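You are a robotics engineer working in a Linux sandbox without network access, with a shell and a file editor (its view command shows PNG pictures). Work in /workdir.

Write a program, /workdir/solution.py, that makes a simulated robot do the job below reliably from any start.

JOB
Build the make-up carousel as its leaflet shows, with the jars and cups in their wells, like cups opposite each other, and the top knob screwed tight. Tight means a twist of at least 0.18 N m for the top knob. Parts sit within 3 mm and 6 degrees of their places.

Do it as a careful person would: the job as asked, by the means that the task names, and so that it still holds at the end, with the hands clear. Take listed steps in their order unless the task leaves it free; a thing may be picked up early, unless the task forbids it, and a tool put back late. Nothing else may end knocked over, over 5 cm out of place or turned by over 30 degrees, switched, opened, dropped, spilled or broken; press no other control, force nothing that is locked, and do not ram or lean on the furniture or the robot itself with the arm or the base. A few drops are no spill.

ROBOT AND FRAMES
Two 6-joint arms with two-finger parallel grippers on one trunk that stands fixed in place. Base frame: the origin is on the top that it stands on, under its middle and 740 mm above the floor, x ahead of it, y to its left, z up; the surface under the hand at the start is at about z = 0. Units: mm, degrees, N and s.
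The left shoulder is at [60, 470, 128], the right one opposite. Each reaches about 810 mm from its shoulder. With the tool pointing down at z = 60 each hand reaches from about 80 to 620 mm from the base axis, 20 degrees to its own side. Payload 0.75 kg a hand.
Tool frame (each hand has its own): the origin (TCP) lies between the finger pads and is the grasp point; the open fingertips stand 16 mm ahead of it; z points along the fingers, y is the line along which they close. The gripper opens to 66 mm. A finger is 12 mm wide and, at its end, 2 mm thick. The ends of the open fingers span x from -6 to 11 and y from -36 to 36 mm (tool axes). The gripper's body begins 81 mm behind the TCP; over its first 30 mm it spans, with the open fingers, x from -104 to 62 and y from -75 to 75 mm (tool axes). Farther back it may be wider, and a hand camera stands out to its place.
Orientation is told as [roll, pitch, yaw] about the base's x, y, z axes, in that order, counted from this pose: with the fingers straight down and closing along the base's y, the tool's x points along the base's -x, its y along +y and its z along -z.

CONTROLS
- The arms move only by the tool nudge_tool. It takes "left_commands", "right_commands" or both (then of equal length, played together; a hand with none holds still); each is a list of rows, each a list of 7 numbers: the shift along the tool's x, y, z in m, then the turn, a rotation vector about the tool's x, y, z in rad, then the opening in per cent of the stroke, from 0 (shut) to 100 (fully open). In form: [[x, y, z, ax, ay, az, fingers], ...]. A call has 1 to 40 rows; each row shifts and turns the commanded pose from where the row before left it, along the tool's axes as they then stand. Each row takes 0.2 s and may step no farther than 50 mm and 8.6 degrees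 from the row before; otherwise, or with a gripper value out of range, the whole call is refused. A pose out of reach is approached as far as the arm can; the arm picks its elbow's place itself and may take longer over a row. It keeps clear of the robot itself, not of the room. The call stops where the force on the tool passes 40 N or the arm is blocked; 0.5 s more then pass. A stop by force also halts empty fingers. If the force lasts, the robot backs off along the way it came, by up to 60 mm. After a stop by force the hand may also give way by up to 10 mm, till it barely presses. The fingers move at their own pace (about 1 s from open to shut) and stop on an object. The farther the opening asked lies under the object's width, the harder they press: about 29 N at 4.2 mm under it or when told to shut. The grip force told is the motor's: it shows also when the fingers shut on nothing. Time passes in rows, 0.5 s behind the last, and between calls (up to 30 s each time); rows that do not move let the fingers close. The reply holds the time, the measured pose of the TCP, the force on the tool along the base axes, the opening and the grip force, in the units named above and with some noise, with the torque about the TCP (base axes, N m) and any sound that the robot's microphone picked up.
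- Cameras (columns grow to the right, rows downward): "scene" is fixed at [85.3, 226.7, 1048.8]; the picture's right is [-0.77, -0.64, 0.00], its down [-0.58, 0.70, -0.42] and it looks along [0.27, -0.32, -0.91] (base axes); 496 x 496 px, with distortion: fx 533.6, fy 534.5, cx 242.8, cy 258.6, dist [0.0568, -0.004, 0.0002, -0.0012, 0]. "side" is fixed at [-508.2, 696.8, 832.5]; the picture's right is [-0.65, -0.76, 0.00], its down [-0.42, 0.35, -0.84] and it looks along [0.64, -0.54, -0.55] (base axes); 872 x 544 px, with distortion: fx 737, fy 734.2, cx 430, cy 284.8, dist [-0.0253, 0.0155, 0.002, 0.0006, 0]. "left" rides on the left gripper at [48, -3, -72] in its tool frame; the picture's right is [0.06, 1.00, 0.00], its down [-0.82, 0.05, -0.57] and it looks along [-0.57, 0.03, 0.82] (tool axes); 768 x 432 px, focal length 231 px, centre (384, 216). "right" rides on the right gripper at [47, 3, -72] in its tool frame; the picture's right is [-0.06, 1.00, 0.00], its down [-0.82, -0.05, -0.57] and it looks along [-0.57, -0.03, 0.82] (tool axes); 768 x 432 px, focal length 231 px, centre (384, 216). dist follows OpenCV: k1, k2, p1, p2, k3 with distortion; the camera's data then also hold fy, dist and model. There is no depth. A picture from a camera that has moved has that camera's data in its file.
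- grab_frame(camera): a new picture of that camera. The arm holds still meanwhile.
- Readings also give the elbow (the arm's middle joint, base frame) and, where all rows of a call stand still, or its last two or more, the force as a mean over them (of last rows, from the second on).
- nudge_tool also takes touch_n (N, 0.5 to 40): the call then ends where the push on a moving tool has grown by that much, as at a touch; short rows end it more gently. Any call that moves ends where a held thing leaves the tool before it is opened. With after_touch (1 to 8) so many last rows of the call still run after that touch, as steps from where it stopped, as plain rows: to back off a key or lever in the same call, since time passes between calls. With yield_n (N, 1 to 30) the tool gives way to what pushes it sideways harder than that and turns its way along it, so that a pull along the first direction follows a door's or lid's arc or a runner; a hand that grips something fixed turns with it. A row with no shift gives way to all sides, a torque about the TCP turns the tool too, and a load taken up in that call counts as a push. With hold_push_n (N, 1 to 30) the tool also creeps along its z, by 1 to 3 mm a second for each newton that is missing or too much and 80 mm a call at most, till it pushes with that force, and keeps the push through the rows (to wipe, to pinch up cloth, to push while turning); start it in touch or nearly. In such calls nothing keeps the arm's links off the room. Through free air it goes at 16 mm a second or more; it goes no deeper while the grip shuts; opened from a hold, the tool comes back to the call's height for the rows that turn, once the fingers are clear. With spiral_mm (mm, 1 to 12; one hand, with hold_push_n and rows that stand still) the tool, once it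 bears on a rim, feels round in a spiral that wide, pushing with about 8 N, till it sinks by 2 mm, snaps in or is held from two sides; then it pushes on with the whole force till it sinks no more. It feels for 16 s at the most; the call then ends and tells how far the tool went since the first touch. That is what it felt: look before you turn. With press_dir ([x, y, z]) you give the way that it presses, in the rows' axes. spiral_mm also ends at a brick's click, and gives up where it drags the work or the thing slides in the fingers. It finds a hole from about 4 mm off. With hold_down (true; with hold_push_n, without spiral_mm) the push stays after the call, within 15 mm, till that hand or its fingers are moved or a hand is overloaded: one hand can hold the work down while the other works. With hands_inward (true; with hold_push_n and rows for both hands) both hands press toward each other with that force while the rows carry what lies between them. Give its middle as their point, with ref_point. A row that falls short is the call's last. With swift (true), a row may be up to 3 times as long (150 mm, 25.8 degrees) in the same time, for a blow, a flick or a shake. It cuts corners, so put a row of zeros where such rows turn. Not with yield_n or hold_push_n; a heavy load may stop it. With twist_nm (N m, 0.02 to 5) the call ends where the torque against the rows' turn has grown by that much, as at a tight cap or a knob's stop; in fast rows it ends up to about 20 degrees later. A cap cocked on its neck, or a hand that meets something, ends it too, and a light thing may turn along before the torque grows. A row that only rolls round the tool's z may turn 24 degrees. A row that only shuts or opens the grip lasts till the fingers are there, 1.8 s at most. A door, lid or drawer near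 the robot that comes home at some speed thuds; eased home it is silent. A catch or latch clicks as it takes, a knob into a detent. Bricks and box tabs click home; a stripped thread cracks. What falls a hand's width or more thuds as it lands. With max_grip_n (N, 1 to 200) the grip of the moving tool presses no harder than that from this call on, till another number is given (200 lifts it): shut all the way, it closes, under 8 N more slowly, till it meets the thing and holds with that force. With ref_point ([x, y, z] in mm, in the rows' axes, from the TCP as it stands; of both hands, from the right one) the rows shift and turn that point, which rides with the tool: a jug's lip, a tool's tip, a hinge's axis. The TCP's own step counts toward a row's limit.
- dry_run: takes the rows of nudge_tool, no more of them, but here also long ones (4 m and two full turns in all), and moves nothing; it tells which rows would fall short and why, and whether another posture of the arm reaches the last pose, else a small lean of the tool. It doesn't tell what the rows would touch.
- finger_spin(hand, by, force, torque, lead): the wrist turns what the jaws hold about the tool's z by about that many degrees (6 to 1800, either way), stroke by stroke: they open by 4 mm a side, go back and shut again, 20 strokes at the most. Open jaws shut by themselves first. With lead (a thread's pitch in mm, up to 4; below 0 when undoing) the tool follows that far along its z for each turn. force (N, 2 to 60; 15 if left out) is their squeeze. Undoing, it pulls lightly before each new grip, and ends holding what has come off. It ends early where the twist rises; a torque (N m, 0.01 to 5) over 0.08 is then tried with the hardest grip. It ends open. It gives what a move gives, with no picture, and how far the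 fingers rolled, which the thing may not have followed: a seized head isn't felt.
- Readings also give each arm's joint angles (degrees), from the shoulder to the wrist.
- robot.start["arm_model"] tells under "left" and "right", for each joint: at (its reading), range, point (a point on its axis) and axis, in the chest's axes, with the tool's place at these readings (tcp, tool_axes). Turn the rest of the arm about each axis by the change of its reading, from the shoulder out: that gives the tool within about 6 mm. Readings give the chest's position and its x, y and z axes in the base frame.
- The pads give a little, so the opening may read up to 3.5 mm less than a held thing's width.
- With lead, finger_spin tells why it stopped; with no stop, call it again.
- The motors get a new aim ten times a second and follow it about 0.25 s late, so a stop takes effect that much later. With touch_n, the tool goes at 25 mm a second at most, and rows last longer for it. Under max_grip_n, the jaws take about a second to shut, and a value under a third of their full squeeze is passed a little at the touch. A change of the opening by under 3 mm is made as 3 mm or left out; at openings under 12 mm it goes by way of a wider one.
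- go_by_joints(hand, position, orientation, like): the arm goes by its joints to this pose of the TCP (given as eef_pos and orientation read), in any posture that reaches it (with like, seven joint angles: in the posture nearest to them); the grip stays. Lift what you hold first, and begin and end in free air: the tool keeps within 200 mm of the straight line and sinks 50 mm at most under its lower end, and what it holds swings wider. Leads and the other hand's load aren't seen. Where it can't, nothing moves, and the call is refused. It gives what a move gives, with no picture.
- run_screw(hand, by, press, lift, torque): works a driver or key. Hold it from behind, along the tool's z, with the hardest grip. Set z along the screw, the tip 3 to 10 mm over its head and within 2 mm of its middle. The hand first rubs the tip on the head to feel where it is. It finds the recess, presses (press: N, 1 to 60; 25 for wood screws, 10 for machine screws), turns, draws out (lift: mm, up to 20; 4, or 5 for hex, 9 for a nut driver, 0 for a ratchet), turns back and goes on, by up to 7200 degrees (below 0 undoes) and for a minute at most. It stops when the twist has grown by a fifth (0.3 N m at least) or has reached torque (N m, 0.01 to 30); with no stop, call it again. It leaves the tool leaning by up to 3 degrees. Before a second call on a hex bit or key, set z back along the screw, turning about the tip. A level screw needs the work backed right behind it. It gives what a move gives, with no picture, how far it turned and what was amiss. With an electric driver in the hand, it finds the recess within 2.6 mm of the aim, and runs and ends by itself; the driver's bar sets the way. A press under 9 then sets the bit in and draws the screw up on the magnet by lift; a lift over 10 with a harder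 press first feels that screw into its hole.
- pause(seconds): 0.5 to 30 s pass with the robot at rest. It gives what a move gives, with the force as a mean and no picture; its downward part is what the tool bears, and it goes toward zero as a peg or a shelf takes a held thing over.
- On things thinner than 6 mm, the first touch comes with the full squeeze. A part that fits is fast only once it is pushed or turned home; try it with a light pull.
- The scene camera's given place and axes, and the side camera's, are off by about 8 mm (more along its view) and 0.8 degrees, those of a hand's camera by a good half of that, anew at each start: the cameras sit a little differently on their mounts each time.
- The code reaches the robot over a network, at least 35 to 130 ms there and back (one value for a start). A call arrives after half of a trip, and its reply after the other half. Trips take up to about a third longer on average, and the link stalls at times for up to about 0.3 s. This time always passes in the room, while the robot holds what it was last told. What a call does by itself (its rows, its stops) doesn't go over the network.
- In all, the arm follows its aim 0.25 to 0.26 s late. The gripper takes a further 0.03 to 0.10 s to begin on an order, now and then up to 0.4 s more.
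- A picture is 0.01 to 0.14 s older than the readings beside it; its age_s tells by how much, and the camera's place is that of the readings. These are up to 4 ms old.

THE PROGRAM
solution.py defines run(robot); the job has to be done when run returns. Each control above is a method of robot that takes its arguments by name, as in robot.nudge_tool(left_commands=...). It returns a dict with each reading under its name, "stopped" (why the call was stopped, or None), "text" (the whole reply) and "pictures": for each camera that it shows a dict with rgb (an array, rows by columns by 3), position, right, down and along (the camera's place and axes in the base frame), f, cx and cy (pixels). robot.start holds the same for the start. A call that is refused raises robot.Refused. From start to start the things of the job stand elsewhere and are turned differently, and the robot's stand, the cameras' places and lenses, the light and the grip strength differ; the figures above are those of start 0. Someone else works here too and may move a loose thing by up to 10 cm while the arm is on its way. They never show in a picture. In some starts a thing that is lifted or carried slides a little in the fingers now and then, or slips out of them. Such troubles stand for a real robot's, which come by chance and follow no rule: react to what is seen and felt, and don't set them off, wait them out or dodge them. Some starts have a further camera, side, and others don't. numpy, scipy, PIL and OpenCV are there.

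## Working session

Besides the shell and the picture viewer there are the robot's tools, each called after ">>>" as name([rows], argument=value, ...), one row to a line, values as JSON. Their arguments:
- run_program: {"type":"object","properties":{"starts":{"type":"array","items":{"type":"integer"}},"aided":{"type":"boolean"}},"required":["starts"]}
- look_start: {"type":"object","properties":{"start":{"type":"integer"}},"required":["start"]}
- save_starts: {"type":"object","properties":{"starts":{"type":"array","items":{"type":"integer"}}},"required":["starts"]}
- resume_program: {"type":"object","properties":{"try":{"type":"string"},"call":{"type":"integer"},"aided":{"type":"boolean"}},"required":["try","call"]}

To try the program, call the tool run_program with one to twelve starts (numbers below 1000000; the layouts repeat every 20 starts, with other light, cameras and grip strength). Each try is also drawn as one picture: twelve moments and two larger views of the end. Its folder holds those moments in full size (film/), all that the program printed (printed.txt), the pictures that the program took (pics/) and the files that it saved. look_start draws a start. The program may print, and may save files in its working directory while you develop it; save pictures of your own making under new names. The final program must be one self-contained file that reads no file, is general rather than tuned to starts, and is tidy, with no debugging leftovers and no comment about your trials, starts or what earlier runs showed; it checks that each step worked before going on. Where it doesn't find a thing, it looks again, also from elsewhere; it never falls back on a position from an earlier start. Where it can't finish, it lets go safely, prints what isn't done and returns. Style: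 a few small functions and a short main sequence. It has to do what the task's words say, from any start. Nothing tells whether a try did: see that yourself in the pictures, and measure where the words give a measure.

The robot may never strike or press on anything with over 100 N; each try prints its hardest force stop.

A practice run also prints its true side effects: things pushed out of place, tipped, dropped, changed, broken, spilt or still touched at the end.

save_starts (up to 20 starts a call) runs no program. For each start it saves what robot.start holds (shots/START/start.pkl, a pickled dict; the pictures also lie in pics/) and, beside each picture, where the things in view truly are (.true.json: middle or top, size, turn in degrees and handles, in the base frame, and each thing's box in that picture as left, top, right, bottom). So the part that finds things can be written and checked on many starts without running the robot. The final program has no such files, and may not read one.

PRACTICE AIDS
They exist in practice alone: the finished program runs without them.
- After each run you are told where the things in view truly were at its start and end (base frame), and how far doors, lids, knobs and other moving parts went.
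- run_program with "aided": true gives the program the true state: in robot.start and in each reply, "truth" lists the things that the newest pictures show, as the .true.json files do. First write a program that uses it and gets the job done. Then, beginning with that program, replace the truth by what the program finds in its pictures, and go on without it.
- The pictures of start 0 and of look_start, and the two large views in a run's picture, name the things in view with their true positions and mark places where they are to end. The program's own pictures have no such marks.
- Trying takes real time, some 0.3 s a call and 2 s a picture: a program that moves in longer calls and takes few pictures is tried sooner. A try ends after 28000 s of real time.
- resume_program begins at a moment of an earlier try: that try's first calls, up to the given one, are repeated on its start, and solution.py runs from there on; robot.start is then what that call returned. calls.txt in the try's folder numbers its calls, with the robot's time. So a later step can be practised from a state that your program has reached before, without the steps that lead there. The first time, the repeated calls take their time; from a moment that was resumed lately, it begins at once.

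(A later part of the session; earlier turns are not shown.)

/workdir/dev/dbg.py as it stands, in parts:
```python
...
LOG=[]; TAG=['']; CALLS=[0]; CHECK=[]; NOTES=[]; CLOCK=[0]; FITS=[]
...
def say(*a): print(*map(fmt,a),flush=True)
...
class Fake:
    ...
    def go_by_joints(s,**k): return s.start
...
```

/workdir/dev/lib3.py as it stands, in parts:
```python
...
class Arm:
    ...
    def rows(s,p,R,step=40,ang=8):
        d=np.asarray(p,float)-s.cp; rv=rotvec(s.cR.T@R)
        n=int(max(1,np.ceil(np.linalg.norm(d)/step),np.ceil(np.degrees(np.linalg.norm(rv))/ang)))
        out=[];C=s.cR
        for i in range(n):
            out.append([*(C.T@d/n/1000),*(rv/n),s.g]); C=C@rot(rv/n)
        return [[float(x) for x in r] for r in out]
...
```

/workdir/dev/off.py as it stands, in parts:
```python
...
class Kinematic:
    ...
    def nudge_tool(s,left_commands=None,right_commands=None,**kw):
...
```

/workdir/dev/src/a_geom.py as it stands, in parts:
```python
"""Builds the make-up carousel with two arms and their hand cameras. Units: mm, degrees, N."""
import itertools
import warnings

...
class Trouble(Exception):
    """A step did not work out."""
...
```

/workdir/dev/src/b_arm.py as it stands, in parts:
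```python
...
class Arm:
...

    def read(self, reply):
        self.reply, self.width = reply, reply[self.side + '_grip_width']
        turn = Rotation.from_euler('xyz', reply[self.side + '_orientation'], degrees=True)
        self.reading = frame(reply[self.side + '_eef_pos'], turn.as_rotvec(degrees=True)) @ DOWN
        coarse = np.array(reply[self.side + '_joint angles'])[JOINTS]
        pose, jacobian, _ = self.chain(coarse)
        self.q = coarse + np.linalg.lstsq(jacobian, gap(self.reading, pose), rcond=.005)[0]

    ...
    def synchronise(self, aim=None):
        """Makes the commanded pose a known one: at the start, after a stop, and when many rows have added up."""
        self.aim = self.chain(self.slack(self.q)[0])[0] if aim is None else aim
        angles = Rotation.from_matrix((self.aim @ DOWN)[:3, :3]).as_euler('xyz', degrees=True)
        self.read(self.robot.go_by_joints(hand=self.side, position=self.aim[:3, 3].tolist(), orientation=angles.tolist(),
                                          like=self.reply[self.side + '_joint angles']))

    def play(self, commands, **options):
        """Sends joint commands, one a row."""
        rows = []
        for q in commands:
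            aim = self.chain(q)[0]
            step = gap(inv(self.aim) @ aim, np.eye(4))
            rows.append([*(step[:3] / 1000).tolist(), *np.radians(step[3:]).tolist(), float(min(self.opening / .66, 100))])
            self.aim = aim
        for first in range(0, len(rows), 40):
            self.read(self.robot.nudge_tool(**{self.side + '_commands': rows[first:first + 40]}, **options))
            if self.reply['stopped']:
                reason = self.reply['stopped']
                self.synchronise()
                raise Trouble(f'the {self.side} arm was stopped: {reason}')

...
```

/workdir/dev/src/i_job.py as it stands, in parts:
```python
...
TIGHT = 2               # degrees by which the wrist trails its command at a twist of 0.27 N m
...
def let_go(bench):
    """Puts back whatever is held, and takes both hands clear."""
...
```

```bash
cd /workdir/dev; cat src/i_job.py dbg.py mk.sh
```

```text
# ---------------------------------------------------------------- the steps of the leaflet

SITE = (160, 3)         # where both arms reach all round the carousel
PRESS = 3               # a part is aimed this much under its seat
TIGHT = 2               # degrees by which the wrist trails its command at a twist of 0.27 N m


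def heights(*values):
    return [frame((0, 0, value)) for value in values]


def around(radius, first, count):
    return [spin(first + 360 / count * i) @ frame((radius, 0, 4)) for i in range(count)]


def descent(entry, end=-PRESS):
    """The way onto the post or into a well that begins this high over the seat."""
    return heights(entry + 5, max(entry - 11, end), end)


# A divider goes in outer end first; the ring slides the last of its way, as the post meets the hand; the knob gets a first turn.
SLOTTING = [frame((0, 0, up), (0, pitch, 0)) for up, pitch in ((29, 14), (17, 14), (11, 9), (4, 3), (-PRESS, 0))]
STROKE = [spin(0), spin(-85), spin(-170)]
# The parts in their order, their seats on the uppermost disc so far, and the way into a seat.
LEAFLET = [(RING, heights(14), descent(152, 64)),
           (LARGE, heights(24), descent(142, 0)),
           (DIVIDER, around(49.7, 0, 4), SLOTTING),
           (JAR, around(56, 45, 4), descent(5.4)),
           (SLEEVE, heights(62), descent(80)),
           (SMALL, heights(78), descent(64)),
           (TALL, around(43, 45, 2), descent(6.3)),
           (LOW, around(43, 135, 2), descent(6.3)),
           (COLLAR, heights(42), descent(22)),
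           (KNOB, heights(58), heights(11) + [raised(turn, -PRESS) for turn in STROKE])]


def loose_one(bench, part):
    things = [thing for thing in bench.loose if thing.part is part]
    if not things:
        raise Trouble(f'no {part.name} is to be seen')
    return min(things, key=lambda thing: norm(thing.pose[:2, 3] - SITE))


def stand_foot(bench):
    """Brings the foot to a place with room for the whole carousel: each arm in turn takes it as near as it can."""
    for _ in range(4):
        foot = loose_one(bench, FOOT)
        site = min(bench.spots(FOOT, LARGE.radius + 5, foot)[0], key=lambda place: norm(place[:2] - SITE))
        if norm(site - foot.pose[:3, 3]) < 15:
            bench.loose.remove(foot)
            bench.built.append(Thing(FOOT, upright(foot.pose, site[2])))
            return
        ways = takes(bench, foot, (0, 12, 24))
        if not ways:
            break
        _, arm, grasp = ways[0]
        pick(bench, arm, foot, grasp)
        swing = bearing(foot.pose[:3, 0]) - bearing(foot.pose[:3, 3] - arm.pivots[0])
        places = sorted(bench.spots(FOOT, FOOT.radius + 10)[0], key=lambda place: norm(place - site))
        goals = (frame(place, (0, 0, swing + bearing(place - arm.pivots[0]))) for place in places)
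        set_down(bench, arm, next((goal for goal in goals if arm.solve(goal @ inv(arm.held)) is not None), arm.source))
    raise Trouble('the foot cannot be brought to a free place')


def turning(bench, thing, grasp, turns):
    """The best arm and grasp to take a built thing through these turns, after their score."""
    obstacles, opening = bench.obstacles(thing), thing.part.width + 12
    tools = [[thing.pose @ turn @ spin(start) @ grasp for turn in turns] for start in range(0, 360, 10)]
    plan = best((ease(arm, way + [raised(way[-1], APPROACH)], opening, obstacles), arm, inv(thing.pose) @ way[0])
                for arm in bench.arms for way in tools)
    if plan is None:
        raise Trouble(f'no hand can turn the {thing.part.name}')
    return plan


def turn_tier(bench, angle):
    tier = bench.base
    _, arm, grasp = turning(bench, tier, *tier.part.grasps([0]), [spin(0), spin(angle / 2), spin(angle)])
    arm.opening = tier.part.width + 14
    bench.reach(arm, raised(tier.pose @ grasp, 100))
    if not bench.sight_base(arm.look()):
        raise Trouble('the carousel is no longer there')
    arm.move(raised(tier.pose @ grasp, 25), 20)
    arm.settle(raised(tier.pose @ grasp, 15), 1)
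    arm.move(tier.pose @ grasp, 5)
    arm.grip(0)
    bench.shift(tier.pose @ spin(angle), bench.upper())
    arm.move(tier.pose @ grasp)
    arm.grip(tier.part.width + 12)
    arm.move(raised(arm.pose, 100), 15)
    if not bench.sight_base(arm.look()):
        raise Trouble('the tier did not turn as meant')


def plan_seating(bench, thing, seats, way):
    """The best plan to bring the thing into one of the seats; the large tier is turned if that brings a seat to hand."""
    ways, base, plans = takes(bench, thing, thing.part.leans), bench.base.pose, []
    for angle in (0, 45, -45, 90, -90) if ways and thing.part in (DIVIDER, JAR) else [0]:
        bench.shift(base @ spin(angle), bench.upper())
        plan = transfer(ways, thing.part, [[bench.base.pose @ seat @ step for step in way] for seat in seats], bench.obstacles(thing))
        bench.shift(base, bench.upper())
        plans.append(plan and (plan[0] - 4 * (angle != 0), angle, *plan[1:]))
        if plan and plan[0] > ways[0][0] - 5:
            break
    return best(plans)


def insert(bench, arm, seat, way, turn):
    """Takes the held part along the way into its seat; where it is held up, it is lifted and tried a little aside."""
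    def tool(step):
        return bench.base.pose @ seat @ step @ spin(turn) @ inv(arm.held)

    def lower(steps):
        for step in steps:
            arm.move(tool(step), 3 if norm(gap(tool(step), arm.pose)[:3]) < 25 else 7)
            if gap(arm.pose, tool(step))[2] > PRESS + np.clip(way[0][2, 3] / 4, 2.7, 4):
                return False
        return True

    bench.reach(arm, raised(tool(way[0]), 7))
    for aside in (0, 0), (0, 0), (1.5, 0), (-1.5, 0), (0, 1.5), (0, -1.5):
        if not bench.sight_base(sight_held(arm)) and not isinstance(arm.part, Disc):
            raise Trouble('the carousel is no longer there')
        steps = [frame((*aside, 0)) @ step for step in way]
        arm.settle(tool(steps[0]), .5)
        if lower(steps[1:]):
            return
        arm.move(raised(tool(steps[0]), 7), 6)
    raise Trouble(f'the {arm.part.name} does not go into its place')


def check_seat(bench, arm, part, seat):
    """Looks from two sides whether the part is in its seat, and books it as built in or as loose."""
    views = [arm.look()]
    if not isinstance(part, Disc):
        bench.sight_base(views[0])
    goal = bench.base.pose @ seat
    for turn in 35, -70:
        arm.move(raised(nudged(arm.pose, np.r_[0, 0, 0, 0, 0, turn]), max(0, 170 - arm.pose[2, 3])))
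        views.append(arm.look())
        fit = best_fit(views, part, goal, [2, 2, 3, 5, 5, 4])
        miss = gap(fit.pose, goal)
        if fit.support > .5 and norm(miss[:2]) < 3 and miss[2] < 3 and tilt(fit.pose) < 6:
            bench.built.append(Thing(part, upright(fit.pose, goal[2, 3])))
            return True
    if fit.support < .5:
        raise Trouble(f'the {part.name} is not in its place')
    bench.loose.append(Thing(part, fit.pose))
    return False


def build_in(bench, part, seats, way):
    """Fetches one such part and puts it into a free one of the seats."""
    seats = [seat for seat in seats if all(norm((bench.base.pose @ seat - thing.pose)[:3, 3]) > 6 for thing in bench.built)]
    for _ in range(6):
        thing = loose_one(bench, part)
        plan = plan_seating(bench, thing, seats, way)
        if plan is None or plan[0] < -25:
            rearrange(bench, thing)
            continue
        _, angle, arm, grasp, number, turn = plan
        if angle:
            turn_tier(bench, angle)
        if isinstance(part, Disc):
            bench.reach(arm, bench.base.pose @ seats[number] @ way[0] @ spin(turn) @ grasp)
            if not bench.sight_base(arm.look()):
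                raise Trouble('the carousel is no longer there')
        pick(bench, arm, thing, grasp)
        insert(bench, arm, seats[number], way, turn)
        release(arm, max(55, (way[0] - way[-1])[2, 3] + 10))
        if check_seat(bench, arm, part, seats[number]):
            return
    raise Trouble(f'the {part.name} could not be built in')


def stroke(arm, tool, press):
    """Grips the knob, turns it clockwise while bearing down so that the foot stays, and lets go.
    Gives the most by which the wrist trailed, a measure of the twist."""
    arm.settle(tool, 1)
    arm.synchronise(arm.aim)
    arm.grip(0)
    if not arm.grips(KNOB):
        raise Trouble('the fingers did not get the top knob')
    q, arm.press = arm.q, press
    roll = np.eye(6)[5] * -np.sign(arm.chain(q)[1][5, 5])
    command, turned, end, most = arm.slack(q)[0], 0, 165, 0
    while turned < end and most < TIGHT:
        angles = turned + (np.array([5, 10, 15]) if most < .8 else np.array([4]))
        arm.play([command + roll * angle for angle in (*angles, angles[-1], angles[-1])])
        turned = angles[-1]
        most = max(most, turned + (command - arm.q) @ roll)
        if most > 1.2:
            end = min(end, turned + 60)
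    arm.press = 0
    arm.play([arm.slack(np.where(roll, arm.q, q))[0]] * 3)
    arm.grip(KNOB.width + 10)
    return most


def tighten(bench):
    """Screws the knob down stroke by stroke, till it sits on the collar and bears the twist."""
    knob, hard = bench.built[-1], 0
    _, arm, grasp = turning(bench, knob, pointing((0, 0, 20), 0), STROKE)
    arm.opening = KNOB.width + 10
    bench.reach(arm, raised(knob.pose @ grasp, APPROACH))
    bench.sight_base(arm.look())
    for _ in range(24):
        if not sight(arm.look(), knob):
            raise Trouble('the top knob is not on the post')
        lag = stroke(arm, knob.pose @ grasp, 7 + 2 * hard)
        hard += lag > 1.2
        if lag >= TIGHT or hard > 2:
            break
    arm.move(raised(arm.pose, APPROACH), 15)
    view = arm.look()
    if lag < .85 * TIGHT or not (bench.sight_base(view) and sight(view, knob)) or (knob.pose - bench.base.pose)[2, 3] > 53.5:
        raise Trouble('the top knob is not tight')


# ---------------------------------------------------------------- the job

def let_go(bench):
    """Puts back whatever is held, and takes both hands clear."""
    for arm in bench.arms:
        arm.press = 0
        arm.synchronise()
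        if arm.part and arm.grips(arm.part):
            set_down(bench, arm, arm.source)
        if arm.opening == 0:
            arm.grip(arm.width + 12)
            arm.hold(None)
    for arm in sorted(bench.arms, key=lambda arm: abs(arm.pose[1, 3])):
        bench.park(arm)


def persist(bench, step, *details):
    """Does a step; when it fails, clears the hands, looks the table over and tries again."""
    for attempt in range(6):
        try:
            if attempt or bench.mat is None:
                let_go(bench)
                survey(bench, np.roll([0, 45, -45], attempt // 2))
            return step(bench, *details)
        except Trouble as trouble:
            print(f'Trouble: {trouble}.')
    raise Trouble


def run(robot):
    bench = Bench(robot)
    try:
        persist(bench, stand_foot)
        for part, seats, way in LEAFLET:
            for _ in seats:
                persist(bench, build_in, part, seats, way)
        persist(bench, tighten)
        print('The carousel is built and its knob is tight.')
    except Trouble:
        built = [thing.part for thing in bench.built]
        print('Not done:', *(f'{part.name},' for part in PARTS if built.count(part) < part.count), 'tightening the knob.')
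    let_go(bench)

import pickle, json, time, traceback
np.set_printoptions(suppress=True,precision=1,linewidth=200)
LOG=[]; TAG=['']; CALLS=[0]; CHECK=[]; NOTES=[]; CLOCK=[0]; FITS=[]
def fmt(x):
    if isinstance(x,(float,np.floating)): return '%.2f'%x
    if isinstance(x,np.ndarray): return '['+' '.join('%.1f'%v for v in x.ravel())+']'
    return str(x)
def say(*a): print(*map(fmt,a),flush=True)
def note(*a): NOTES.append('%d#%d '%(CLOCK[0],CALLS[0])+' '.join(map(fmt,a))); say('!!',NOTES[-1])
class Counted:
    def __init__(s,robot): s.robot=robot; s.start=robot.start; s.Refused=robot.Refused
    def __getattr__(s,n):
        def call(**k):
            CALLS[0]+=1; r=getattr(s.robot,n)(**k); CLOCK[0]=r.get('time',CLOCK[0])
            for l in r.get('text','').split('\n'):
                if any(w in l.lower() for w in ('sound','thud','click','crack')): note('heard',TAG[0],l[:90])
            return r
        return call
def snap(self):
    r=self.robot.grab_frame(camera=self.side); pic=r['pictures'][self.side]
    LOG.append(dict(kind='pic',side=self.side,tag=TAG[0],pic={k:v for k,v in pic.items() if k!='rgb'},call=CALLS[0],q=self.q,width=self.width,errors=self.errors.copy(),white=self.white.copy(),part=self.part and self.part.name,held=self.held,time=self.reply['time'],truth=r.get('truth'),fits=[]))
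    v=View(self,pic); v.entry=LOG[-1]; return v
Arm.look=snap
def truth(start,name):
    out={}
    for c in ['scene','side','left','right']:
        try: d=json.load(open(f'/workdir/shots/{start%20}/pics/000_{c}.true.json'))
        except Exception: continue
        for t in d['things']:
            if t['name']==name: out[tuple(t['centre'])]=t
    return list(out.values())
class Fake:
    def __init__(s,start): s.start=start
    def go_by_joints(s,**k): return s.start
    class Refused(Exception): pass
def wrap(name,owner=None):
    def deco(g):
        f=getattr(owner,name) if owner else globals()[name]
        h=lambda *a,**k: g(f,*a,**k)
        setattr(owner,name,h) if owner else globals().__setitem__(name,h)
    return deco
@wrap('play',Arm)
def _(f,self,commands,**k):
    q0=self.q
    try: f(self,commands,**k)
    finally: LOG.append(dict(kind='move',side=self.side,tag=TAG[0],call=CALLS[0],q0=q0,commands=np.array(commands),q=self.q,time=self.reply['time'],part=self.part and self.part.name,width=self.width,force=self.reply[self.side+'_contact_force']))
@wrap('__init__',Fit)
def _(f,self,views,part,guess,*a,**k):
    f(self,views,part,guess,*a,**k); self.guess=guess; FITS[:]=[self]
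@wrap('best_fit')
def _(f,views,part,guess,*a,**k):
    r=f(views,part,guess,*a,**k); r.guess=guess; FITS[:]=[r]; return r
def told(what):
    r=FITS[0]; say('  ',what,'#%d'%getattr(r.view,'entry',{}).get('call',0),gap(r.pose,r.guess),r.support,r.seen)
    if hasattr(r.view,'entry'): r.view.entry['fits'].append(dict(what=what,part=r.part.name,guess=r.guess,pose=r.pose,support=r.support,seen=r.seen))
@wrap('sight')
def _(f,*a): r=f(*a); told('sight'); return r
@wrap('sight_base',Bench)
def _(f,*a): r=f(*a); told('base'); return r
@wrap('sight_held')
def _(f,arm):
    r=f(arm); told('held %.1f'%arm.width); d=gap(FITS[0].pose,FITS[0].guess)
    if norm(d[:3])>2.5 or norm(d[3:])>5 or FITS[0].support<.5: note('held',arm.part.name,d,FITS[0].support)
    return r
@wrap('check_seat')
def _(f,*a):
    try: r=f(*a)
    finally: told('seated')
    if not r: note('misplaced',a[2].name,gap(FITS[0].pose,FITS[0].guess))
    return r
@wrap('settle',Arm)
def _(f,arm,goal,within):
    n=CALLS[0]; f(arm,goal,within); say('   settle',CALLS[0]-n,gap(arm.pose,goal)[:3])
@wrap('move',Arm)
def _(f,arm,goal,pace=30):
    f(arm,goal,pace)
    if pace<8 and pace!=6: say('   move',gap(arm.pose,goal)[:3],np.array(arm.reply[arm.side+'_contact_force']))
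@wrap('grip',Arm)
def _(f,arm,opening,*a):
    f(arm,opening,*a)
    if not opening: say('   grip',arm.width,arm.reply[arm.side+'_grasp_force'])
@wrap('pick')
def _(f,bench,arm,thing,grasp):
    TAG[0]='pick '+thing.part.name; t=thing.pose@grasp; say(' pick',thing.part.name,arm.side,thing.pose[:3,3],'tilt',tilt(thing.pose),'lean',tilt(grasp@DOWN),'yaw',bearing(-t[:,0]),'t',CLOCK[0]); f(bench,arm,thing,grasp); TAG[0]='carry '+thing.part.name
@wrap('insert')
def _(f,bench,arm,seat,way,turn):
    part=arm.part; TAG[0]='insert '+part.name; t=bench.base.pose@seat@spin(turn)@inv(arm.held); say(' insert',(bench.base.pose@seat)[:3,3],'yaw',bearing(-t[:,0])); n=len(LOG)
    try: f(bench,arm,seat,way,turn)
    finally:
        n=sum(e['kind']=='pic' for e in LOG[n:])
        if n>1: note(part.name,'x%d'%n)
    TAG[0]='placed '+part.name
@wrap('plan_seating')
def _(f,bench,thing,*a):
    t=time.process_time(); r=f(bench,thing,*a); say(' plan',thing.part.name,r and r[0],r and r[1],'cpu',time.process_time()-t); return r
@wrap('turn_tier')
def _(f,bench,angle): TAG[0]='turn'; say(' turn',angle); f(bench,angle)
@wrap('rearrange')
def _(f,bench,thing): note('rearrange',thing.part.name,thing.pose[:3,3],tilt(thing.pose)); f(bench,thing)
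@wrap('set_down')
def _(f,bench,arm,goal): TAG[0]='set down'; say(' set down',goal[:3,3]); return f(bench,arm,goal)
@wrap('stroke')
def _(f,*a): TAG[0]='stroke'; r=f(*a); say(' stroke',r,a[1][2,3]); return r
@wrap('calibrate')
def _(f,arms,S):
    r=f(arms,S); say('calibrated',len(S),r)
    for e in LOG:
        if e['kind']=='pic': e['errors']=arms[e['side']=='right'].errors
    return r
@wrap('survey')
def _(f,bench,yaws):
    TAG[0]='survey'; n=len(LOG); f(bench,yaws); n=sum(e['kind']=='pic' for e in LOG[n:])
    say('survey',n,'pictures',*bench.mat,*['%s(%d,%d,%.0f%s)'%(t.part.name.split()[-1 if t.part in(KNOB,SLEEVE,FOOT,RING,JAR) else 0][:3],*t.pose[:3,3],'/%d'%tilt(t.pose) if tilt(t.pose)>1 else '') for t in bench.loose])
    if len(bench.loose+bench.built)<19 or n not in (12,24): note('survey',n,'lacks',*[p.name for p in PARTS if p.count>sum(t.part is p for t in bench.loose+bench.built)])
@wrap('__init__',Trouble)
def _(f,self,*a):
    f(self,*a)
    if a: note(TAG[0]+':',a[0][:110])
def state(b): return dict(call=CALLS[0],mat=b.mat,fixtures=b.fixtures,loose=[(t.part.name,t.pose) for t in b.loose],built=[(t.part.name,t.pose) for t in b.built],arms=[{k:np.copy(getattr(a,k)) for k in ('errors','bias','white','opening')} for a in b.arms])
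NAMED={p.name:p for p in PARTS}
def restore(b,S):
    b.mat,b.fixtures=S['mat'],S['fixtures']; b.loose,b.built=([Thing(NAMED[n],p) for n,p in S[k]] for k in ('loose','built'))
    for a,d in zip(b.arms,S['arms']): a.__dict__.update(d)
RESUME=None
@wrap('persist')
def _(f,bench,step,*a):
    CHECK.append(state(bench))
    if RESUME and len(CHECK)<=RESUME[1]: return
    if RESUME and len(CHECK)==RESUME[1]+1:
        restore(bench,RESUME[0]['check'][RESUME[1]]); CALLS[0]=RESUME[0]['check'][RESUME[1]]['call']; CHECK[:]=RESUME[0]['check'][:RESUME[1]+1]
        for arm in bench.arms: arm.robot=RESUME[2]; arm.read(RESUME[2].start); arm.synchronise()
    say('STEP',len(CHECK)-1,a[0].name if a else '','call',CALLS[0],'t',CLOCK[0]); return f(bench,step,*a)
def resume(run_name,step):
    global RESUME
    RESUME=[pickle.load(open(f'/workdir/runs/{run_name}/log.pkl','rb')),step]
@wrap('run')
def _(f,robot):
    robot=Counted(robot); start=robot.start
    if RESUME: RESUME.append(robot); start=RESUME[0]['start']; robot=Fake(start)
    try: f(robot)
    except Exception: traceback.print_exc(limit=-6,file=__import__('sys').stdout)
    finally:
        pickle.dump(dict(start=start,log=LOG,check=CHECK,notes=NOTES),open('log.pkl','wb'))
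        print('\n'*3+'.'*1200+'\nSUMMARY t',CLOCK[0],'cpu',round(time.process_time()),'steps',len(CHECK)); print('\n'.join(NOTES)[-1500:])
#!/bin/bash
# mk.sh [experiment.py]: solution = sources + debugging aids + experiment
cd /workdir/dev; cat src/*.py dbg.py $1 > ../solution.py; python3 -m py_compile ../solution.py; rm -rf ../__pycache__
```

```bash
cd /workdir/dev; cp -r src src_bak3; python3 - <<'E'
import re
def sub(f,a,b):
    s=open(f).read(); assert s.count(a)==1,(f,a,s.count(a)); open(f,'w').write(s.replace(a,b))
sub('src/i_job.py',"TIGHT = 2               # degrees by which the wrist trails its command at a twist of 0.27 N m","TIGHT = 2.2             # degrees by which the wrist trails its command at a twist of 0.3 N m")
sub('src/i_job.py',"lag < .85 * TIGHT","lag < .8 * TIGHT")
sub('src/b_arm.py','''    def read(self, reply):
''','''    def order(self, control, **details):
        try:
            self.read(control(**details))
        except self.robot.Refused as refusal:
            raise Trouble(f'the {self.side} arm refused: {refusal}') from None

    def read(self, reply):
''')
sub('src/b_arm.py','''        self.read(self.robot.go_by_joints(hand=self.side, position=self.aim[:3, 3].tolist(), orientation=angles.tolist(),
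                                          like=self.reply[self.side + '_joint angles']))
''','''        self.order(self.robot.go_by_joints, hand=self.side, position=self.aim[:3, 3].tolist(), orientation=angles.tolist(),
                   like=self.reply[self.side + '_joint angles'])
''')
sub('src/b_arm.py','''            self.read(self.robot.nudge_tool(**{self.side + '_commands': rows[first:first + 40]}, **options))
''','''            self.order(self.robot.nudge_tool, **{self.side + '_commands': rows[first:first + 40]}, **options)
''')
sub('src/i_job.py','''tightening the knob.')
    let_go(bench)
''','''tightening the knob.')
    for _ in range(3):
        with contextlib.suppress(Trouble):
            return let_go(bench)
''')
sub('src/a_geom.py','import itertools\n','import contextlib\nimport itertools\n')
sub('dbg.py',"say(' stroke',r,a[1][2,3]); return r","say(' stroke',r,a[1][2,3],'ft',TWIST[0]); TWIST[0]=0; return r")
sub('dbg.py',"LOG=[]; TAG","TWIST=[0]; LOG=[]; TAG")
sub('dbg.py',"    finally: LOG.append(dict(kind='move'","    finally: TWIST[0]=max(TWIST[0],abs(self.reply[self.side+'_ft_torque'][2])) if TAG[0]=='stroke' else 0; LOG.append(dict(kind='move'")
E
./mk.sh; cat dry.py | head -80
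```

```text
"""kinematic dry run of the whole job with the things of a real survey"""
import sys,os,off
from off import *
G=off.__dict__
class Sure:
    def __init__(s,views,part,guess,*a): s.view,s.part,s.pose,s.guess,s.support,s.seen=views[0],part,guess,guess,1,1; FITS[:]=[s]
G['Fit']=Sure; G['best_fit']=lambda v,p,g,*a: Sure(v,p,g)
Arm.grips=lambda a,p: True
B=[None]; WORST={}
def fake_survey(bench,yaws):
    B[0]=bench; D=pickle.load(open(f'/workdir/dev/lay/{N}.pkl','rb')); bench.mat=D['mat']; bench.fixtures=fixtures(bench.mat)
    if not bench.built and not bench.loose: bench.loose=[Thing(NAMED[n],p) for n,p in D['loose']]
G['survey']=fake_survey
def fake_stroke(arm,tool,press):
    arm.move(tool); k=B[0].built[-1]; k.pose=raised(k.pose,-3); return 2.1*((k.pose-B[0].base.pose)[2,3]<53)
G['stroke']=fake_stroke
_grip=Arm.grip
def grip(a,o,*k):
    _grip(a,o,*k)
Arm.grip=grip
_put=Kinematic.put
def put(s,k,T):
    _put(s,k,T); b=B[0]
    if b:
        a=b.arms[k=='right']; tool=a.chain(s.q[k]+(s.q[k]-a.slack(s.q[k])[0]))[0]
        near=[t for t in b.loose+b.built if norm((t.pose@frame((0,0,t.part.grip))-tool)[:3,3])<30 and not a.part]
        c=clearance(tool,a.part.width if a.part else a.opening,b.obstacles(near[0] if near else None))
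        if c<WORST.get(TAG[0],(2,))[0] and norm(tool[:2,3]-SITE)>25: WORST[TAG[0]]=(round(c,1),tool[:3,3].round())
Kinematic.put=put
G['told']=lambda w:None
_say=say
G['say']=lambda *a: _say(*a) if a[0].strip() in VERB else None
VERB=sys.argv[1].split(',')
os.chdir('/tmp')
for N in map(int,sys.argv[2:]):
    LOG.clear(); NOTES.clear(); CHECK.clear(); WORST.clear(); B[0]=None; r=Kinematic(N); t=time.time(); print('== layout',N)
    import io,contextlib
    o=io.StringIO()
    with contextlib.redirect_stdout(o): G['run'](r)
    print(o.getvalue().replace('.'*1200,'').replace('\n\n','')); print('dry',round(time.time()-t),'s',WORST)
```

```bash
cd /workdir/dev; sed -i 's/return 2.1\*/return 2.3*/' dry.py; timeout 500 python3 dry.py '!!' 2 2>&1 | tail -8
```

```text
!! 531#318 rearrange powder jar [230.0 389.2 16.3] 91.42
!! 573#338 rearrange powder jar [359.9 134.6 24.4] 90.00
The carousel is built and its knob is tight.
SUMMARY t 1011.6000000000745 cpu 71 steps 20
531#318 rearrange powder jar [230.0 389.2 16.3] 91.42
573#338 rearrange powder jar [359.9 134.6 24.4] 90.00

dry 71 s {'insert divider': (np.float64(0.7), array([136., -50.,  61.]))}
```

>>> run_program(starts=[4,8,10,11,12,14,15,17,19,22,27,33])

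```text
start 4: the program ran to its end; ended at 1212 s after 608 calls; force stops 0; side effects: none; picture: runs/026_start4/film.png
truly, at the start (base frame, mm): carousel foot middle [421.0, 31.0, 91.0], turned -62.0 degrees; bearing ring middle [374.0, 409.0, 13.0], turned 50.0 degrees; spacer sleeve middle [479.0, 405.0, 16.0], turned 176.0 degrees; collar middle [272.0, 77.0, 13.0], turned -90.0 degrees; large tier middle [425.0, 240.0, 39.0], turned -90.0 degrees; small tier middle [440.0, -185.0, 29.0], turned -90.0 degrees; divider middle [365.0, -335.0, 31.0], turned -90.0 degrees; powder jar middle [278.0, 18.0, 23.0], turned 16.0 degrees; tall cup middle [314.0, -133.0, 27.0], turned -13.0 degrees; divider middle [410.0, -335.0, 31.0], turned -90.0 degrees; powder jar middle [280.0, 210.0, 23.0], turned -90.0 degrees; low cup middle [297.0, -229.0, 21.0], turned 174.0 degrees; divider middle [455.0, -335.0, 31.0], turned -90.0 degrees; powder jar middle [280.0, 275.0, 23.0], turned -90.0 degrees; tall cup middle [119.0, -328.0, 19.0], turned 101.0 degrees; divider middle [500.0, -335.0, 31.0], turned -90.0 degrees
truly, at the end (base frame, mm): carousel foot middle [166.0, 3.0, 83.0], turned -88.0 degrees; bearing ring middle [167.0, 3.0, 19.0], turned -108.0 degrees; spacer sleeve middle [479.0, 405.0, 16.0], turned 176.0 degrees; collar middle [272.0, 77.0, 13.0], turned -90.0 degrees; large tier middle [167.0, 3.0, 55.0], turned -52.0 degrees; small tier middle [440.0, -185.0, 29.0], turned -90.0 degrees; divider middle [206.0, 33.0, 48.0], turned -142.0 degrees; powder jar middle [278.0, 18.0, 23.0], turned 16.0 degrees; tall cup middle [314.0, -133.0, 27.0], turned -13.0 degrees; divider middle [420.0, -351.0, 22.0], turned -84.0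 degrees; powder jar middle [280.0, 210.0, 23.0], turned -90.0 degrees; low cup middle [297.0, -229.0, 21.0], turned 174.0 degrees; divider middle [197.0, -35.0, 48.0], turned -52.0 degrees; powder jar middle [280.0, 275.0, 23.0], turned -90.0 degrees; tall cup middle [119.0, -328.0, 19.0], turned 101.0 degrees; divider middle [128.0, -27.0, 48.0], turned -142.0 degrees
82,376,8) jar(276,209,8) kno(285,-75,8) sle(475,404,8) col(268,77,8) tal(105,-326,3/14)
 plan divider -2.95 0 cpu 0.15
 pick divider left [254.9 567.4 3.0] tilt 0.00 lean 10.00 yaw 63.76 t 1178.40
   sight #603 [0.9 0.3 0.0 -0.0 0.0 -3.8] 0.42 1.00
!! 1202#603 pick divider: the divider is no longer there
Trouble: the divider is no longer there.
Not done: small tier, divider, tall cup, low cup, powder jar, top knob, spacer sleeve, collar, tightening the knob.



................................................................................................................................................................................................................................................................................................................................................................................................................................................................................................................................................................................................................................................................................................................................................................................................................................................................................................................................................................................................................................................................................................................................................................................................................................................
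SUMMARY t 1212.1 cpu 135 steps 7
253#113 set down: the right arm was stopped: stopped in row 7 (right hand): the held thing left the tool; the commanded pose is 
558#269 insert divider: the right arm was stopped: stopped in row 5 (right hand): the held thing left the tool; the commanded pose is 
805#389 divider x2
813#394 rearrange divider [361.6 486.9 3.0] 0.00
813#394 placed divider: no hand can get at the divider
872#431 rearrange divider [395.6 -352.7 15.9] 75.95
872#431 survey: no hand can get at the divider
938#467 rearrange divider [258.5 534.0 3.0] 0.00
961#474 pick divider: the divider is no longer there
1018#510 rearrange divider [258.1 534.1 3.0] 0.00
1041#517 pick divider: the divider is no longer there
1121#560 pick divider: the divider is no longer there
1202#603 pick divider: the divider is no longer there

start 8: the program ran to its end; ended at 2020 s after 987 calls; force stops 0; side effects: none; picture: runs/026_start8/film.png
truly, at the start (base frame, mm): carousel foot middle [437.0, -33.0, 91.0], turned -96.0 degrees; bearing ring middle [350.0, 340.0, 13.0], turned -90.0 degrees; spacer sleeve middle [478.0, 368.0, 16.0], turned -95.0 degrees; collar middle [272.0, 27.0, 13.0], turned -90.0 degrees; large tier middle [425.0, 190.0, 39.0], turned -90.0 degrees; small tier middle [440.0, -235.0, 29.0], turned -90.0 degrees; divider middle [365.0, -385.0, 31.0], turned -90.0 degrees; powder jar middle [295.0, 83.0, 23.0], turned -163.0 degrees; tall cup middle [281.0, -125.0, 27.0], turned -177.0 degrees; divider middle [410.0, -385.0, 31.0], turned -90.0 degrees; powder jar middle [280.0, 160.0, 23.0], turned -90.0 degrees; low cup middle [298.0, -215.0, 21.0], turned 171.0 degrees; divider middle [455.0, -385.0, 31.0], turned -90.0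 degrees; powder jar middle [280.0, 225.0, 23.0], turned -90.0 degrees; tall cup middle [299.0, -437.0, 27.0], turned 67.0 degrees; divider middle [500.0, -385.0, 31.0], turned -90.0 degrees
truly, at the end (base frame, mm): carousel foot middle [161.0, -2.0, 83.0], turned -70.0 degrees; bearing ring middle [161.0, -2.0, 19.0], turned 124.0 degrees; spacer sleeve middle [160.0, -2.0, 94.0], turned 104.0 degrees; collar middle [160.0, -2.0, 148.0], turned -11.0 degrees; large tier middle [161.0, -2.0, 55.0], turned -98.0 degrees; small tier middle [160.0, -2.0, 123.0], turned -11.0 degrees; divider middle [209.0, -9.0, 48.0], turned 172.0 degrees; powder jar middle [195.0, -47.0, 42.0], turned -155.0 degrees; tall cup middle [136.0, 34.0, 125.0], turned -113.0 degrees; divider middle [168.0, 46.0, 48.0], turned -98.0 degrees; powder jar middle [205.0, 31.0, 42.0], turned -124.0 degrees; low cup middle [195.0, 22.0, 119.0], turned 160.0 degrees; divider middle [112.0, 4.0, 48.0], turned 172.0 degrees; powder jar middle [116.0, -36.0, 42.0], turned 168.0 degrees; tall cup middle [184.0, -37.0, 125.0], turned -168.0 degrees; divider middle [154.0, -53.0, 48.0], turned -98.0 degrees
7
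   sight #855 [-0.0 -0.3 -0.4 -0.1 -0.0 0.0] 0.96 1.00
   settle 2 [0.2 -0.0 4.8]
   grip 29.00 32.50
 stroke 0.60 175.81 ft 0.07
   sight #873 [-0.1 -0.4 -0.6 -0.0 -0.0 -0.0] 0.92 1.00
   settle 2 [-0.5 -0.5 1.2]
   grip 28.20 32.90
 stroke 0.58 175.21 ft 0.08
   sight #891 [-0.1 0.0 -0.6 -0.1 -0.0 0.0] 0.87 1.00
   settle 2 [-0.7 -0.3 4.5]
   grip 28.90 32.80
 stroke 0.57 174.57 ft 0.05
   sight #909 [0.1 -0.3 -0.4 -0.0 -0.0 0.0] 0.96 1.00
   settle 2 [0.2 -1.0 2.6]
   grip 28.30 32.70
 stroke 0.71 174.12 ft 0.07
   sight #927 [-0.1 -0.3 -0.7 -0.1 -0.0 -0.0] 0.95 1.00
   settle 2 [-0.4 0.2 4.6]
   grip 28.90 32.70
 stroke 0.55 173.40 ft 0.06
   sight #945 [0.1 -0.4 -0.8 -0.0 -0.0 -0.0] 0.94 1.00
   settle 3 [0.6 -0.2 3.0]
   grip 28.30 33.10
 stroke 0.61 172.60 ft 0.09
   sight #964 [-0.3 -0.4 -0.2 -0.0 -0.0 -0.0] 0.97 1.00
   settle 3 [0.2 0.8 2.9]
   grip 28.90 33.20
 stroke 2.44 172.37 ft 0.31
   base #982 [0.5 -4.3 -0.2 -0.0 0.0 -2.2] 0.88 0.38
   sight #982 [-0.1 4.3 -0.0 -0.1 0.0 -0.0] 0.87 1.00
The carousel is built and its knob is tight.



................................................................................................................................................................................................................................................................................................................................................................................................................................................................................................................................................................................................................................................................................................................................................................................................................................................................................................................................................................................................................................................................................................................................................................................................................................................
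SUMMARY t 2020.0 cpu 113 steps 20
790#367 insert powder jar: the left arm was stopped: stopped in row 11 (left hand): the held thing left the tool; the commanded pose is n
1378#658 misplaced low cup [-1.6 -3.6 -0.6 -8.2 4.0 -0.0]

start 10: the program ran to its end; ended at 1217 s after 605 calls; force stops 0; side effects: none; picture: runs/026_start10/film.png
truly, at the start (base frame, mm): carousel foot middle [390.0, 15.0, 91.0], turned -90.0 degrees; bearing ring middle [129.0, 243.0, 5.0], turned 57.0 degrees; spacer sleeve middle [383.0, 432.0, 16.0], turned 101.0 degrees; collar middle [326.0, -130.0, 13.0], turned 170.0 degrees; large tier middle [425.0, 240.0, 39.0], turned -90.0 degrees; small tier middle [433.0, -204.0, 29.0], turned 6.0 degrees; divider middle [365.0, -335.0, 31.0], turned -90.0 degrees; powder jar middle [280.0, 145.0, 23.0], turned -90.0 degrees; tall cup middle [273.0, -239.0, 27.0], turned -135.0 degrees; divider middle [410.0, -335.0, 31.0], turned -90.0 degrees; powder jar middle [280.0, 210.0, 23.0], turned -90.0 degrees; low cup middle [290.0, -183.0, 21.0], turned -90.0 degrees; divider middle [455.0, -335.0, 31.0], turned -90.0 degrees; powder jar middle [280.0, 275.0, 23.0], turned -90.0 degrees; tall cup middle [171.0, -301.0, 19.0], turned -88.0 degrees; divider middle [500.0, -335.0, 31.0], turned -90.0 degrees
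truly, at the end (base frame, mm): carousel foot middle [165.0, 2.0, 83.0], turned -111.0 degrees; bearing ring middle [165.0, 2.0, 19.0], turned 52.0 degrees; spacer sleeve middle [383.0, 432.0, 16.0], turned 101.0 degrees; collar middle [326.0, -130.0, 13.0], turned 170.0 degrees; large tier middle [165.0, 2.0, 55.0], turned 112.0 degrees; small tier middle [433.0, -204.0, 29.0], turned 6.0 degrees; divider middle [119.0, -16.0, 48.0], turned 22.0 degrees; powder jar middle [187.0, 53.0, 43.0], turned 37.0 degrees; tall cup middle [273.0, -239.0, 27.0], turned -135.0 degrees; divider middle [147.0, 48.0, 48.0], turned 112.0 degrees; powder jar middle [114.0, 24.0, 43.0], turned -13.0 degrees; low cup middle [290.0, -183.0, 21.0], turned -90.0 degrees; divider middle [183.0, -43.0, 48.0], turned 112.0 degrees; powder jar middle [216.0, -19.0, 43.0], turned -73.0 degrees; tall cup middle [171.0, -301.0, 19.0], turned -88.0 degrees; divider middle [211.0, 21.0, 48.0], turned 22.0 degrees

   base #573 [0.0 0.0 0.0 0.0 0.0 0.0] 0.00 0.00
   base #575 [-0.1 0.1 -0.1 -0.0 0.0 0.0] 0.94 0.28
survey 12 pictures [241.5 -403.5] [520.5 433.5] sma(429,-204,8) tal(270,-239,8) low(287,-183,8) low(289,-339,8) kno(268,-47,8) sle(377,430,8) col(322,-130,8) tal(168,-292,1/14) jar(546,-51,32/165)
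 plan powder jar None None cpu 0.01
!! 1191#600 rearrange powder jar [546.4 -51.6 32.0] 165.68
!! 1191#600 survey: no hand can get at the powder jar
Trouble: no hand can get at the powder jar.
Not done: small tier, tall cup, low cup, powder jar, top knob, spacer sleeve, collar, tightening the knob.



................................................................................................................................................................................................................................................................................................................................................................................................................................................................................................................................................................................................................................................................................................................................................................................................................................................................................................................................................................................................................................................................................................................................................................................................................................................
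SUMMARY t 1216.9 cpu 170 steps 11
855#419 insert powder jar: the left arm was stopped: stopped in row 6 (left hand): the held thing left the tool; the commanded pose is no
907#456 rearrange powder jar [548.1 -15.0 7.3] 7.89
907#456 survey: no hand can get at the powder jar
976#492 rearrange powder jar [544.2 -32.6 16.6] 80.87
976#492 survey: no hand can get at the powder jar
1047#528 rearrange powder jar [534.5 -27.5 17.1] 75.85
1047#528 survey: no hand can get at the powder jar
1119#564 rearrange powder jar [549.4 -18.3 23.1] 83.51
1119#564 survey: no hand can get at the powder jar
1191#600 rearrange powder jar [546.4 -51.6 32.0] 165.68
1191#600 survey: no hand can get at the powder jar

start 11: the program ran to its end; ended at 2240 s after 1250 calls; force stops 0; side effects: none; picture: runs/026_start11/film.png
truly, at the start (base frame, mm): carousel foot middle [390.0, 15.0, 91.0], turned -90.0 degrees; bearing ring middle [163.0, 337.0, 5.0], turned 121.0 degrees; spacer sleeve middle [424.0, 425.0, 16.0], turned -66.0 degrees; collar middle [272.0, 77.0, 13.0], turned -90.0 degrees; large tier middle [425.0, 240.0, 39.0], turned -90.0 degrees; small tier middle [440.0, -185.0, 29.0], turned -90.0 degrees; divider middle [365.0, -335.0, 31.0], turned -90.0 degrees; powder jar middle [288.0, 280.0, 23.0], turned -85.0 degrees; tall cup middle [289.0, -125.0, 27.0], turned -115.0 degrees; divider middle [410.0, -335.0, 31.0], turned -90.0 degrees; powder jar middle [275.0, 186.0, 23.0], turned -15.0 degrees; low cup middle [277.0, -214.0, 21.0], turned 10.0 degrees; divider middle [455.0, -335.0, 31.0], turned -90.0 degrees; powder jar middle [368.0, 117.0, 23.0], turned 12.0 degrees; tall cup middle [297.0, -364.0, 27.0], turned -40.0 degrees; divider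 middle [500.0, -335.0, 31.0], turned -90.0 degrees
truly, at the end (base frame, mm): carousel foot middle [159.0, -1.0, 83.0], turned -121.0 degrees; bearing ring middle [159.0, -1.0, 19.0], turned 81.0 degrees; spacer sleeve middle [159.0, 0.0, 94.0], turned -172.0 degrees; collar middle [159.0, -1.0, 148.0], turned -70.0 degrees; large tier middle [159.0, 0.0, 55.0], turned -177.0 degrees; small tier middle [159.0, 0.0, 123.0], turned -88.0 degrees; divider middle [208.0, 2.0, 48.0], turned -177.0 degrees; powder jar middle [196.0, 41.0, 42.0], turned 2.0 degrees; tall cup middle [188.0, 31.0, 125.0], turned -129.0 degrees; divider middle [162.0, -50.0, 48.0], turned -87.0 degrees; powder jar middle [201.0, -37.0, 42.0], turned -157.0 degrees; low cup middle [128.0, 30.0, 119.0], turned 106.0 degrees; divider middle [110.0, -3.0, 48.0], turned 3.0 degrees; powder jar middle [123.0, -42.0, 42.0], turned -102.0 degrees; tall cup middle [129.0, -31.0, 125.0], turned -12.0 degrees; divider middle [157.0, 49.0, 48.0], turned 93.0 degrees
 0.05
   sight #1095 [0.2 -0.4 -0.4 0.1 0.1 0.0] 0.85 1.00
   settle 2 [0.2 0.6 -2.0]
   grip 29.00 28.00
 stroke 0.87 173.56 ft 0.08
   sight #1138 [-0.0 0.1 -0.9 0.0 -0.0 0.0] 0.83 1.00
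   settle 6 [0.4 0.6 -3.1]
   grip 28.10 28.10
 stroke 0.89 172.69 ft 0.08
   sight #1180 [0.0 -0.4 -0.5 0.1 -0.0 0.0] 0.88 1.00
   settle 2 [-0.5 0.3 1.7]
   grip 29.00 27.90
 stroke 0.89 172.24 ft 0.07
   sight #1201 [-0.1 -0.0 -0.7 0.0 0.0 0.0] 0.84 1.00
   settle 2 [-0.2 0.4 3.6]
   grip 28.50 28.20
 stroke 1.42 171.53 ft 0.11
   sight #1228 [-0.4 -0.3 -0.5 0.0 0.1 -0.0] 0.87 1.00
   settle 2 [0.4 -0.0 3.6]
   grip 29.00 27.80
 stroke 2.27 170.99 ft 0.34
   base #1245 [-1.6 -4.7 -1.2 -0.1 0.0 -1.6] 0.84 0.38
   sight #1245 [1.9 4.8 -0.0 -0.0 0.0 0.0] 0.87 1.00
The carousel is built and its knob is tight.



................................................................................................................................................................................................................................................................................................................................................................................................................................................................................................................................................................................................................................................................................................................................................................................................................................................................................................................................................................................................................................................................................................................................................................................................................................................
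SUMMARY t 2240.5 cpu 122 steps 20
211#94 held foot [-0.1 -1.3 -2.9 -1.4 0.4 -0.0] 0.92
235#106 pick foot: the foot is no longer there
413#206 held large tier [-0.1 0.2 -6.3 0.2 -0.1 -4.3] 0.87
1034#513 heard insert spacer sleeve heard: thud
1035#514 insert spacer sleeve: the left arm was stopped: stopped in row 28 (left hand): the held thing left the tool; the commanded pose is n
1189#604 held small tier [0.1 0.1 -5.1 0.2 0.5 -3.8] 0.78
1475#753 rearrange top knob [271.2 -48.7 8.0] 0.00

start 12: the program ran to its end; ended at 2265 s after 1163 calls; force stops 0; side effects: none; picture: runs/026_start12/film.png
truly, at the start (base frame, mm): carousel foot middle [390.0, 15.0, 91.0], turned -90.0 degrees; bearing ring middle [350.0, 390.0, 13.0], turned -90.0 degrees; spacer sleeve middle [455.0, 416.0, 16.0], turned 8.0 degrees; collar middle [334.0, -122.0, 13.0], turned -49.0 degrees; large tier middle [425.0, 240.0, 39.0], turned -90.0 degrees; small tier middle [440.0, -185.0, 29.0], turned -90.0 degrees; divider middle [365.0, -335.0, 31.0], turned -90.0 degrees; powder jar middle [273.0, 119.0, 23.0], turned -87.0 degrees; tall cup middle [280.0, -109.0, 27.0], turned -117.0 degrees; divider middle [410.0, -335.0, 31.0], turned -90.0 degrees; powder jar middle [280.0, 210.0, 23.0], turned -90.0 degrees; low cup middle [322.0, -270.0, 21.0], turned -92.0 degrees; divider middle [455.0, -335.0, 31.0], turned -90.0 degrees; powder jar middle [288.0, 263.0, 23.0], turned -46.0 degrees; tall cup middle [108.0, -307.0, 19.0], turned 19.0 degrees; divider middle [500.0, -335.0, 31.0], turned -90.0 degrees
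truly, at the end (base frame, mm): carousel foot middle [161.0, -1.0, 83.0], turned -114.0 degrees; bearing ring middle [161.0, -1.0, 19.0], turned 113.0 degrees; spacer sleeve middle [161.0, -1.0, 94.0], turned -143.0 degrees; collar middle [161.0, -1.0, 148.0], turned -59.0 degrees; large tier middle [161.0, -1.0, 55.0], turned -120.0 degrees; small tier middle [161.0, -1.0, 123.0], turned -120.0 degrees; divider middle [203.0, -26.0, 48.0], turned 150.0 degrees; powder jar middle [107.0, -15.0, 42.0], turned 168.0 degrees; tall cup middle [202.0, 10.0, 125.0], turned -142.0 degrees; divider middle [137.0, -44.0, 48.0], turned -120.0 degrees; powder jar middle [175.0, -54.0, 42.0], turned 95.0 degrees; low cup middle [150.0, 41.0, 119.0], turned -26.0 degrees; divider middle [185.0, 42.0, 48.0], turned -119.0 degrees; powder jar middle [145.0, 53.0, 42.0], turned 99.0 degrees; tall cup middle [120.0, -13.0, 125.0], turned -45.0 degrees; divider middle [117.0, 23.0, 48.0], turned 150.0 degrees
  settle 2 [0.0 0.6 2.2]
   grip 28.10 32.80
 stroke 0.66 174.29 ft 0.07
   sight #1090 [0.2 -0.1 -0.6 -0.1 -0.0 0.0] 0.86 1.00
   settle 2 [-0.3 0.5 1.8]
   grip 28.80 32.70
 stroke 0.72 173.66 ft 0.07
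   sight #1108 [-0.2 -0.2 -0.6 -0.1 -0.0 0.0] 0.89 1.00
   settle 2 [-0.5 0.3 4.8]
   grip 28.40 33.30
 stroke 0.71 173.08 ft 0.06
   sight #1126 [-0.2 -0.1 -0.7 0.0 -0.0 0.0] 0.93 1.00
   settle 2 [-0.2 -0.2 3.8]
   grip 28.80 33.00
 stroke 0.75 172.37 ft 0.07
   sight #1144 [0.2 -0.3 -0.5 -0.1 -0.1 0.0] 0.95 1.00
   settle 2 [-0.3 0.3 3.0]
   grip 28.40 32.70
 stroke 2.25 171.87 ft 0.31
   base #1158 [0.5 -2.2 -0.5 -0.0 0.2 -1.0] 0.88 0.37
   sight #1158 [-0.5 2.1 0.1 -0.1 0.0 0.0] 0.79 1.00
The carousel is built and its knob is tight.



................................................................................................................................................................................................................................................................................................................................................................................................................................................................................................................................................................................................................................................................................................................................................................................................................................................................................................................................................................................................................................................................................................................................................................................................................................................
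SUMMARY t 2264.7 cpu 154 steps 20
758#364 insert powder jar: the carousel is no longer there
869#428 held powder jar [-1.5 1.8 -3.3 -4.2 -0.2 0.0] 0.39
869#428 insert powder jar: the carousel is no longer there
876#433 held powder jar [-0.6 2.5 -4.0 -2.3 -0.3 0.0] 0.39
982#490 insert powder jar: the carousel is no longer there
989#495 held powder jar [-0.2 -0.0 -4.2 -0.3 0.4 -0.0] 0.94
1563#794 rearrange low cup [251.3 -417.6 30.7] 150.79
1594#809 held low cup [2.0 1.8 0.6 -2.7 2.4 -0.4] 0.87
1602#814 rearrange low cup [415.0 53.4 23.6] 89.57

start 14: the program ran to its end; ended at 1334 s after 828 calls; force stops 0; side effects: none; picture: runs/026_start14/film.png
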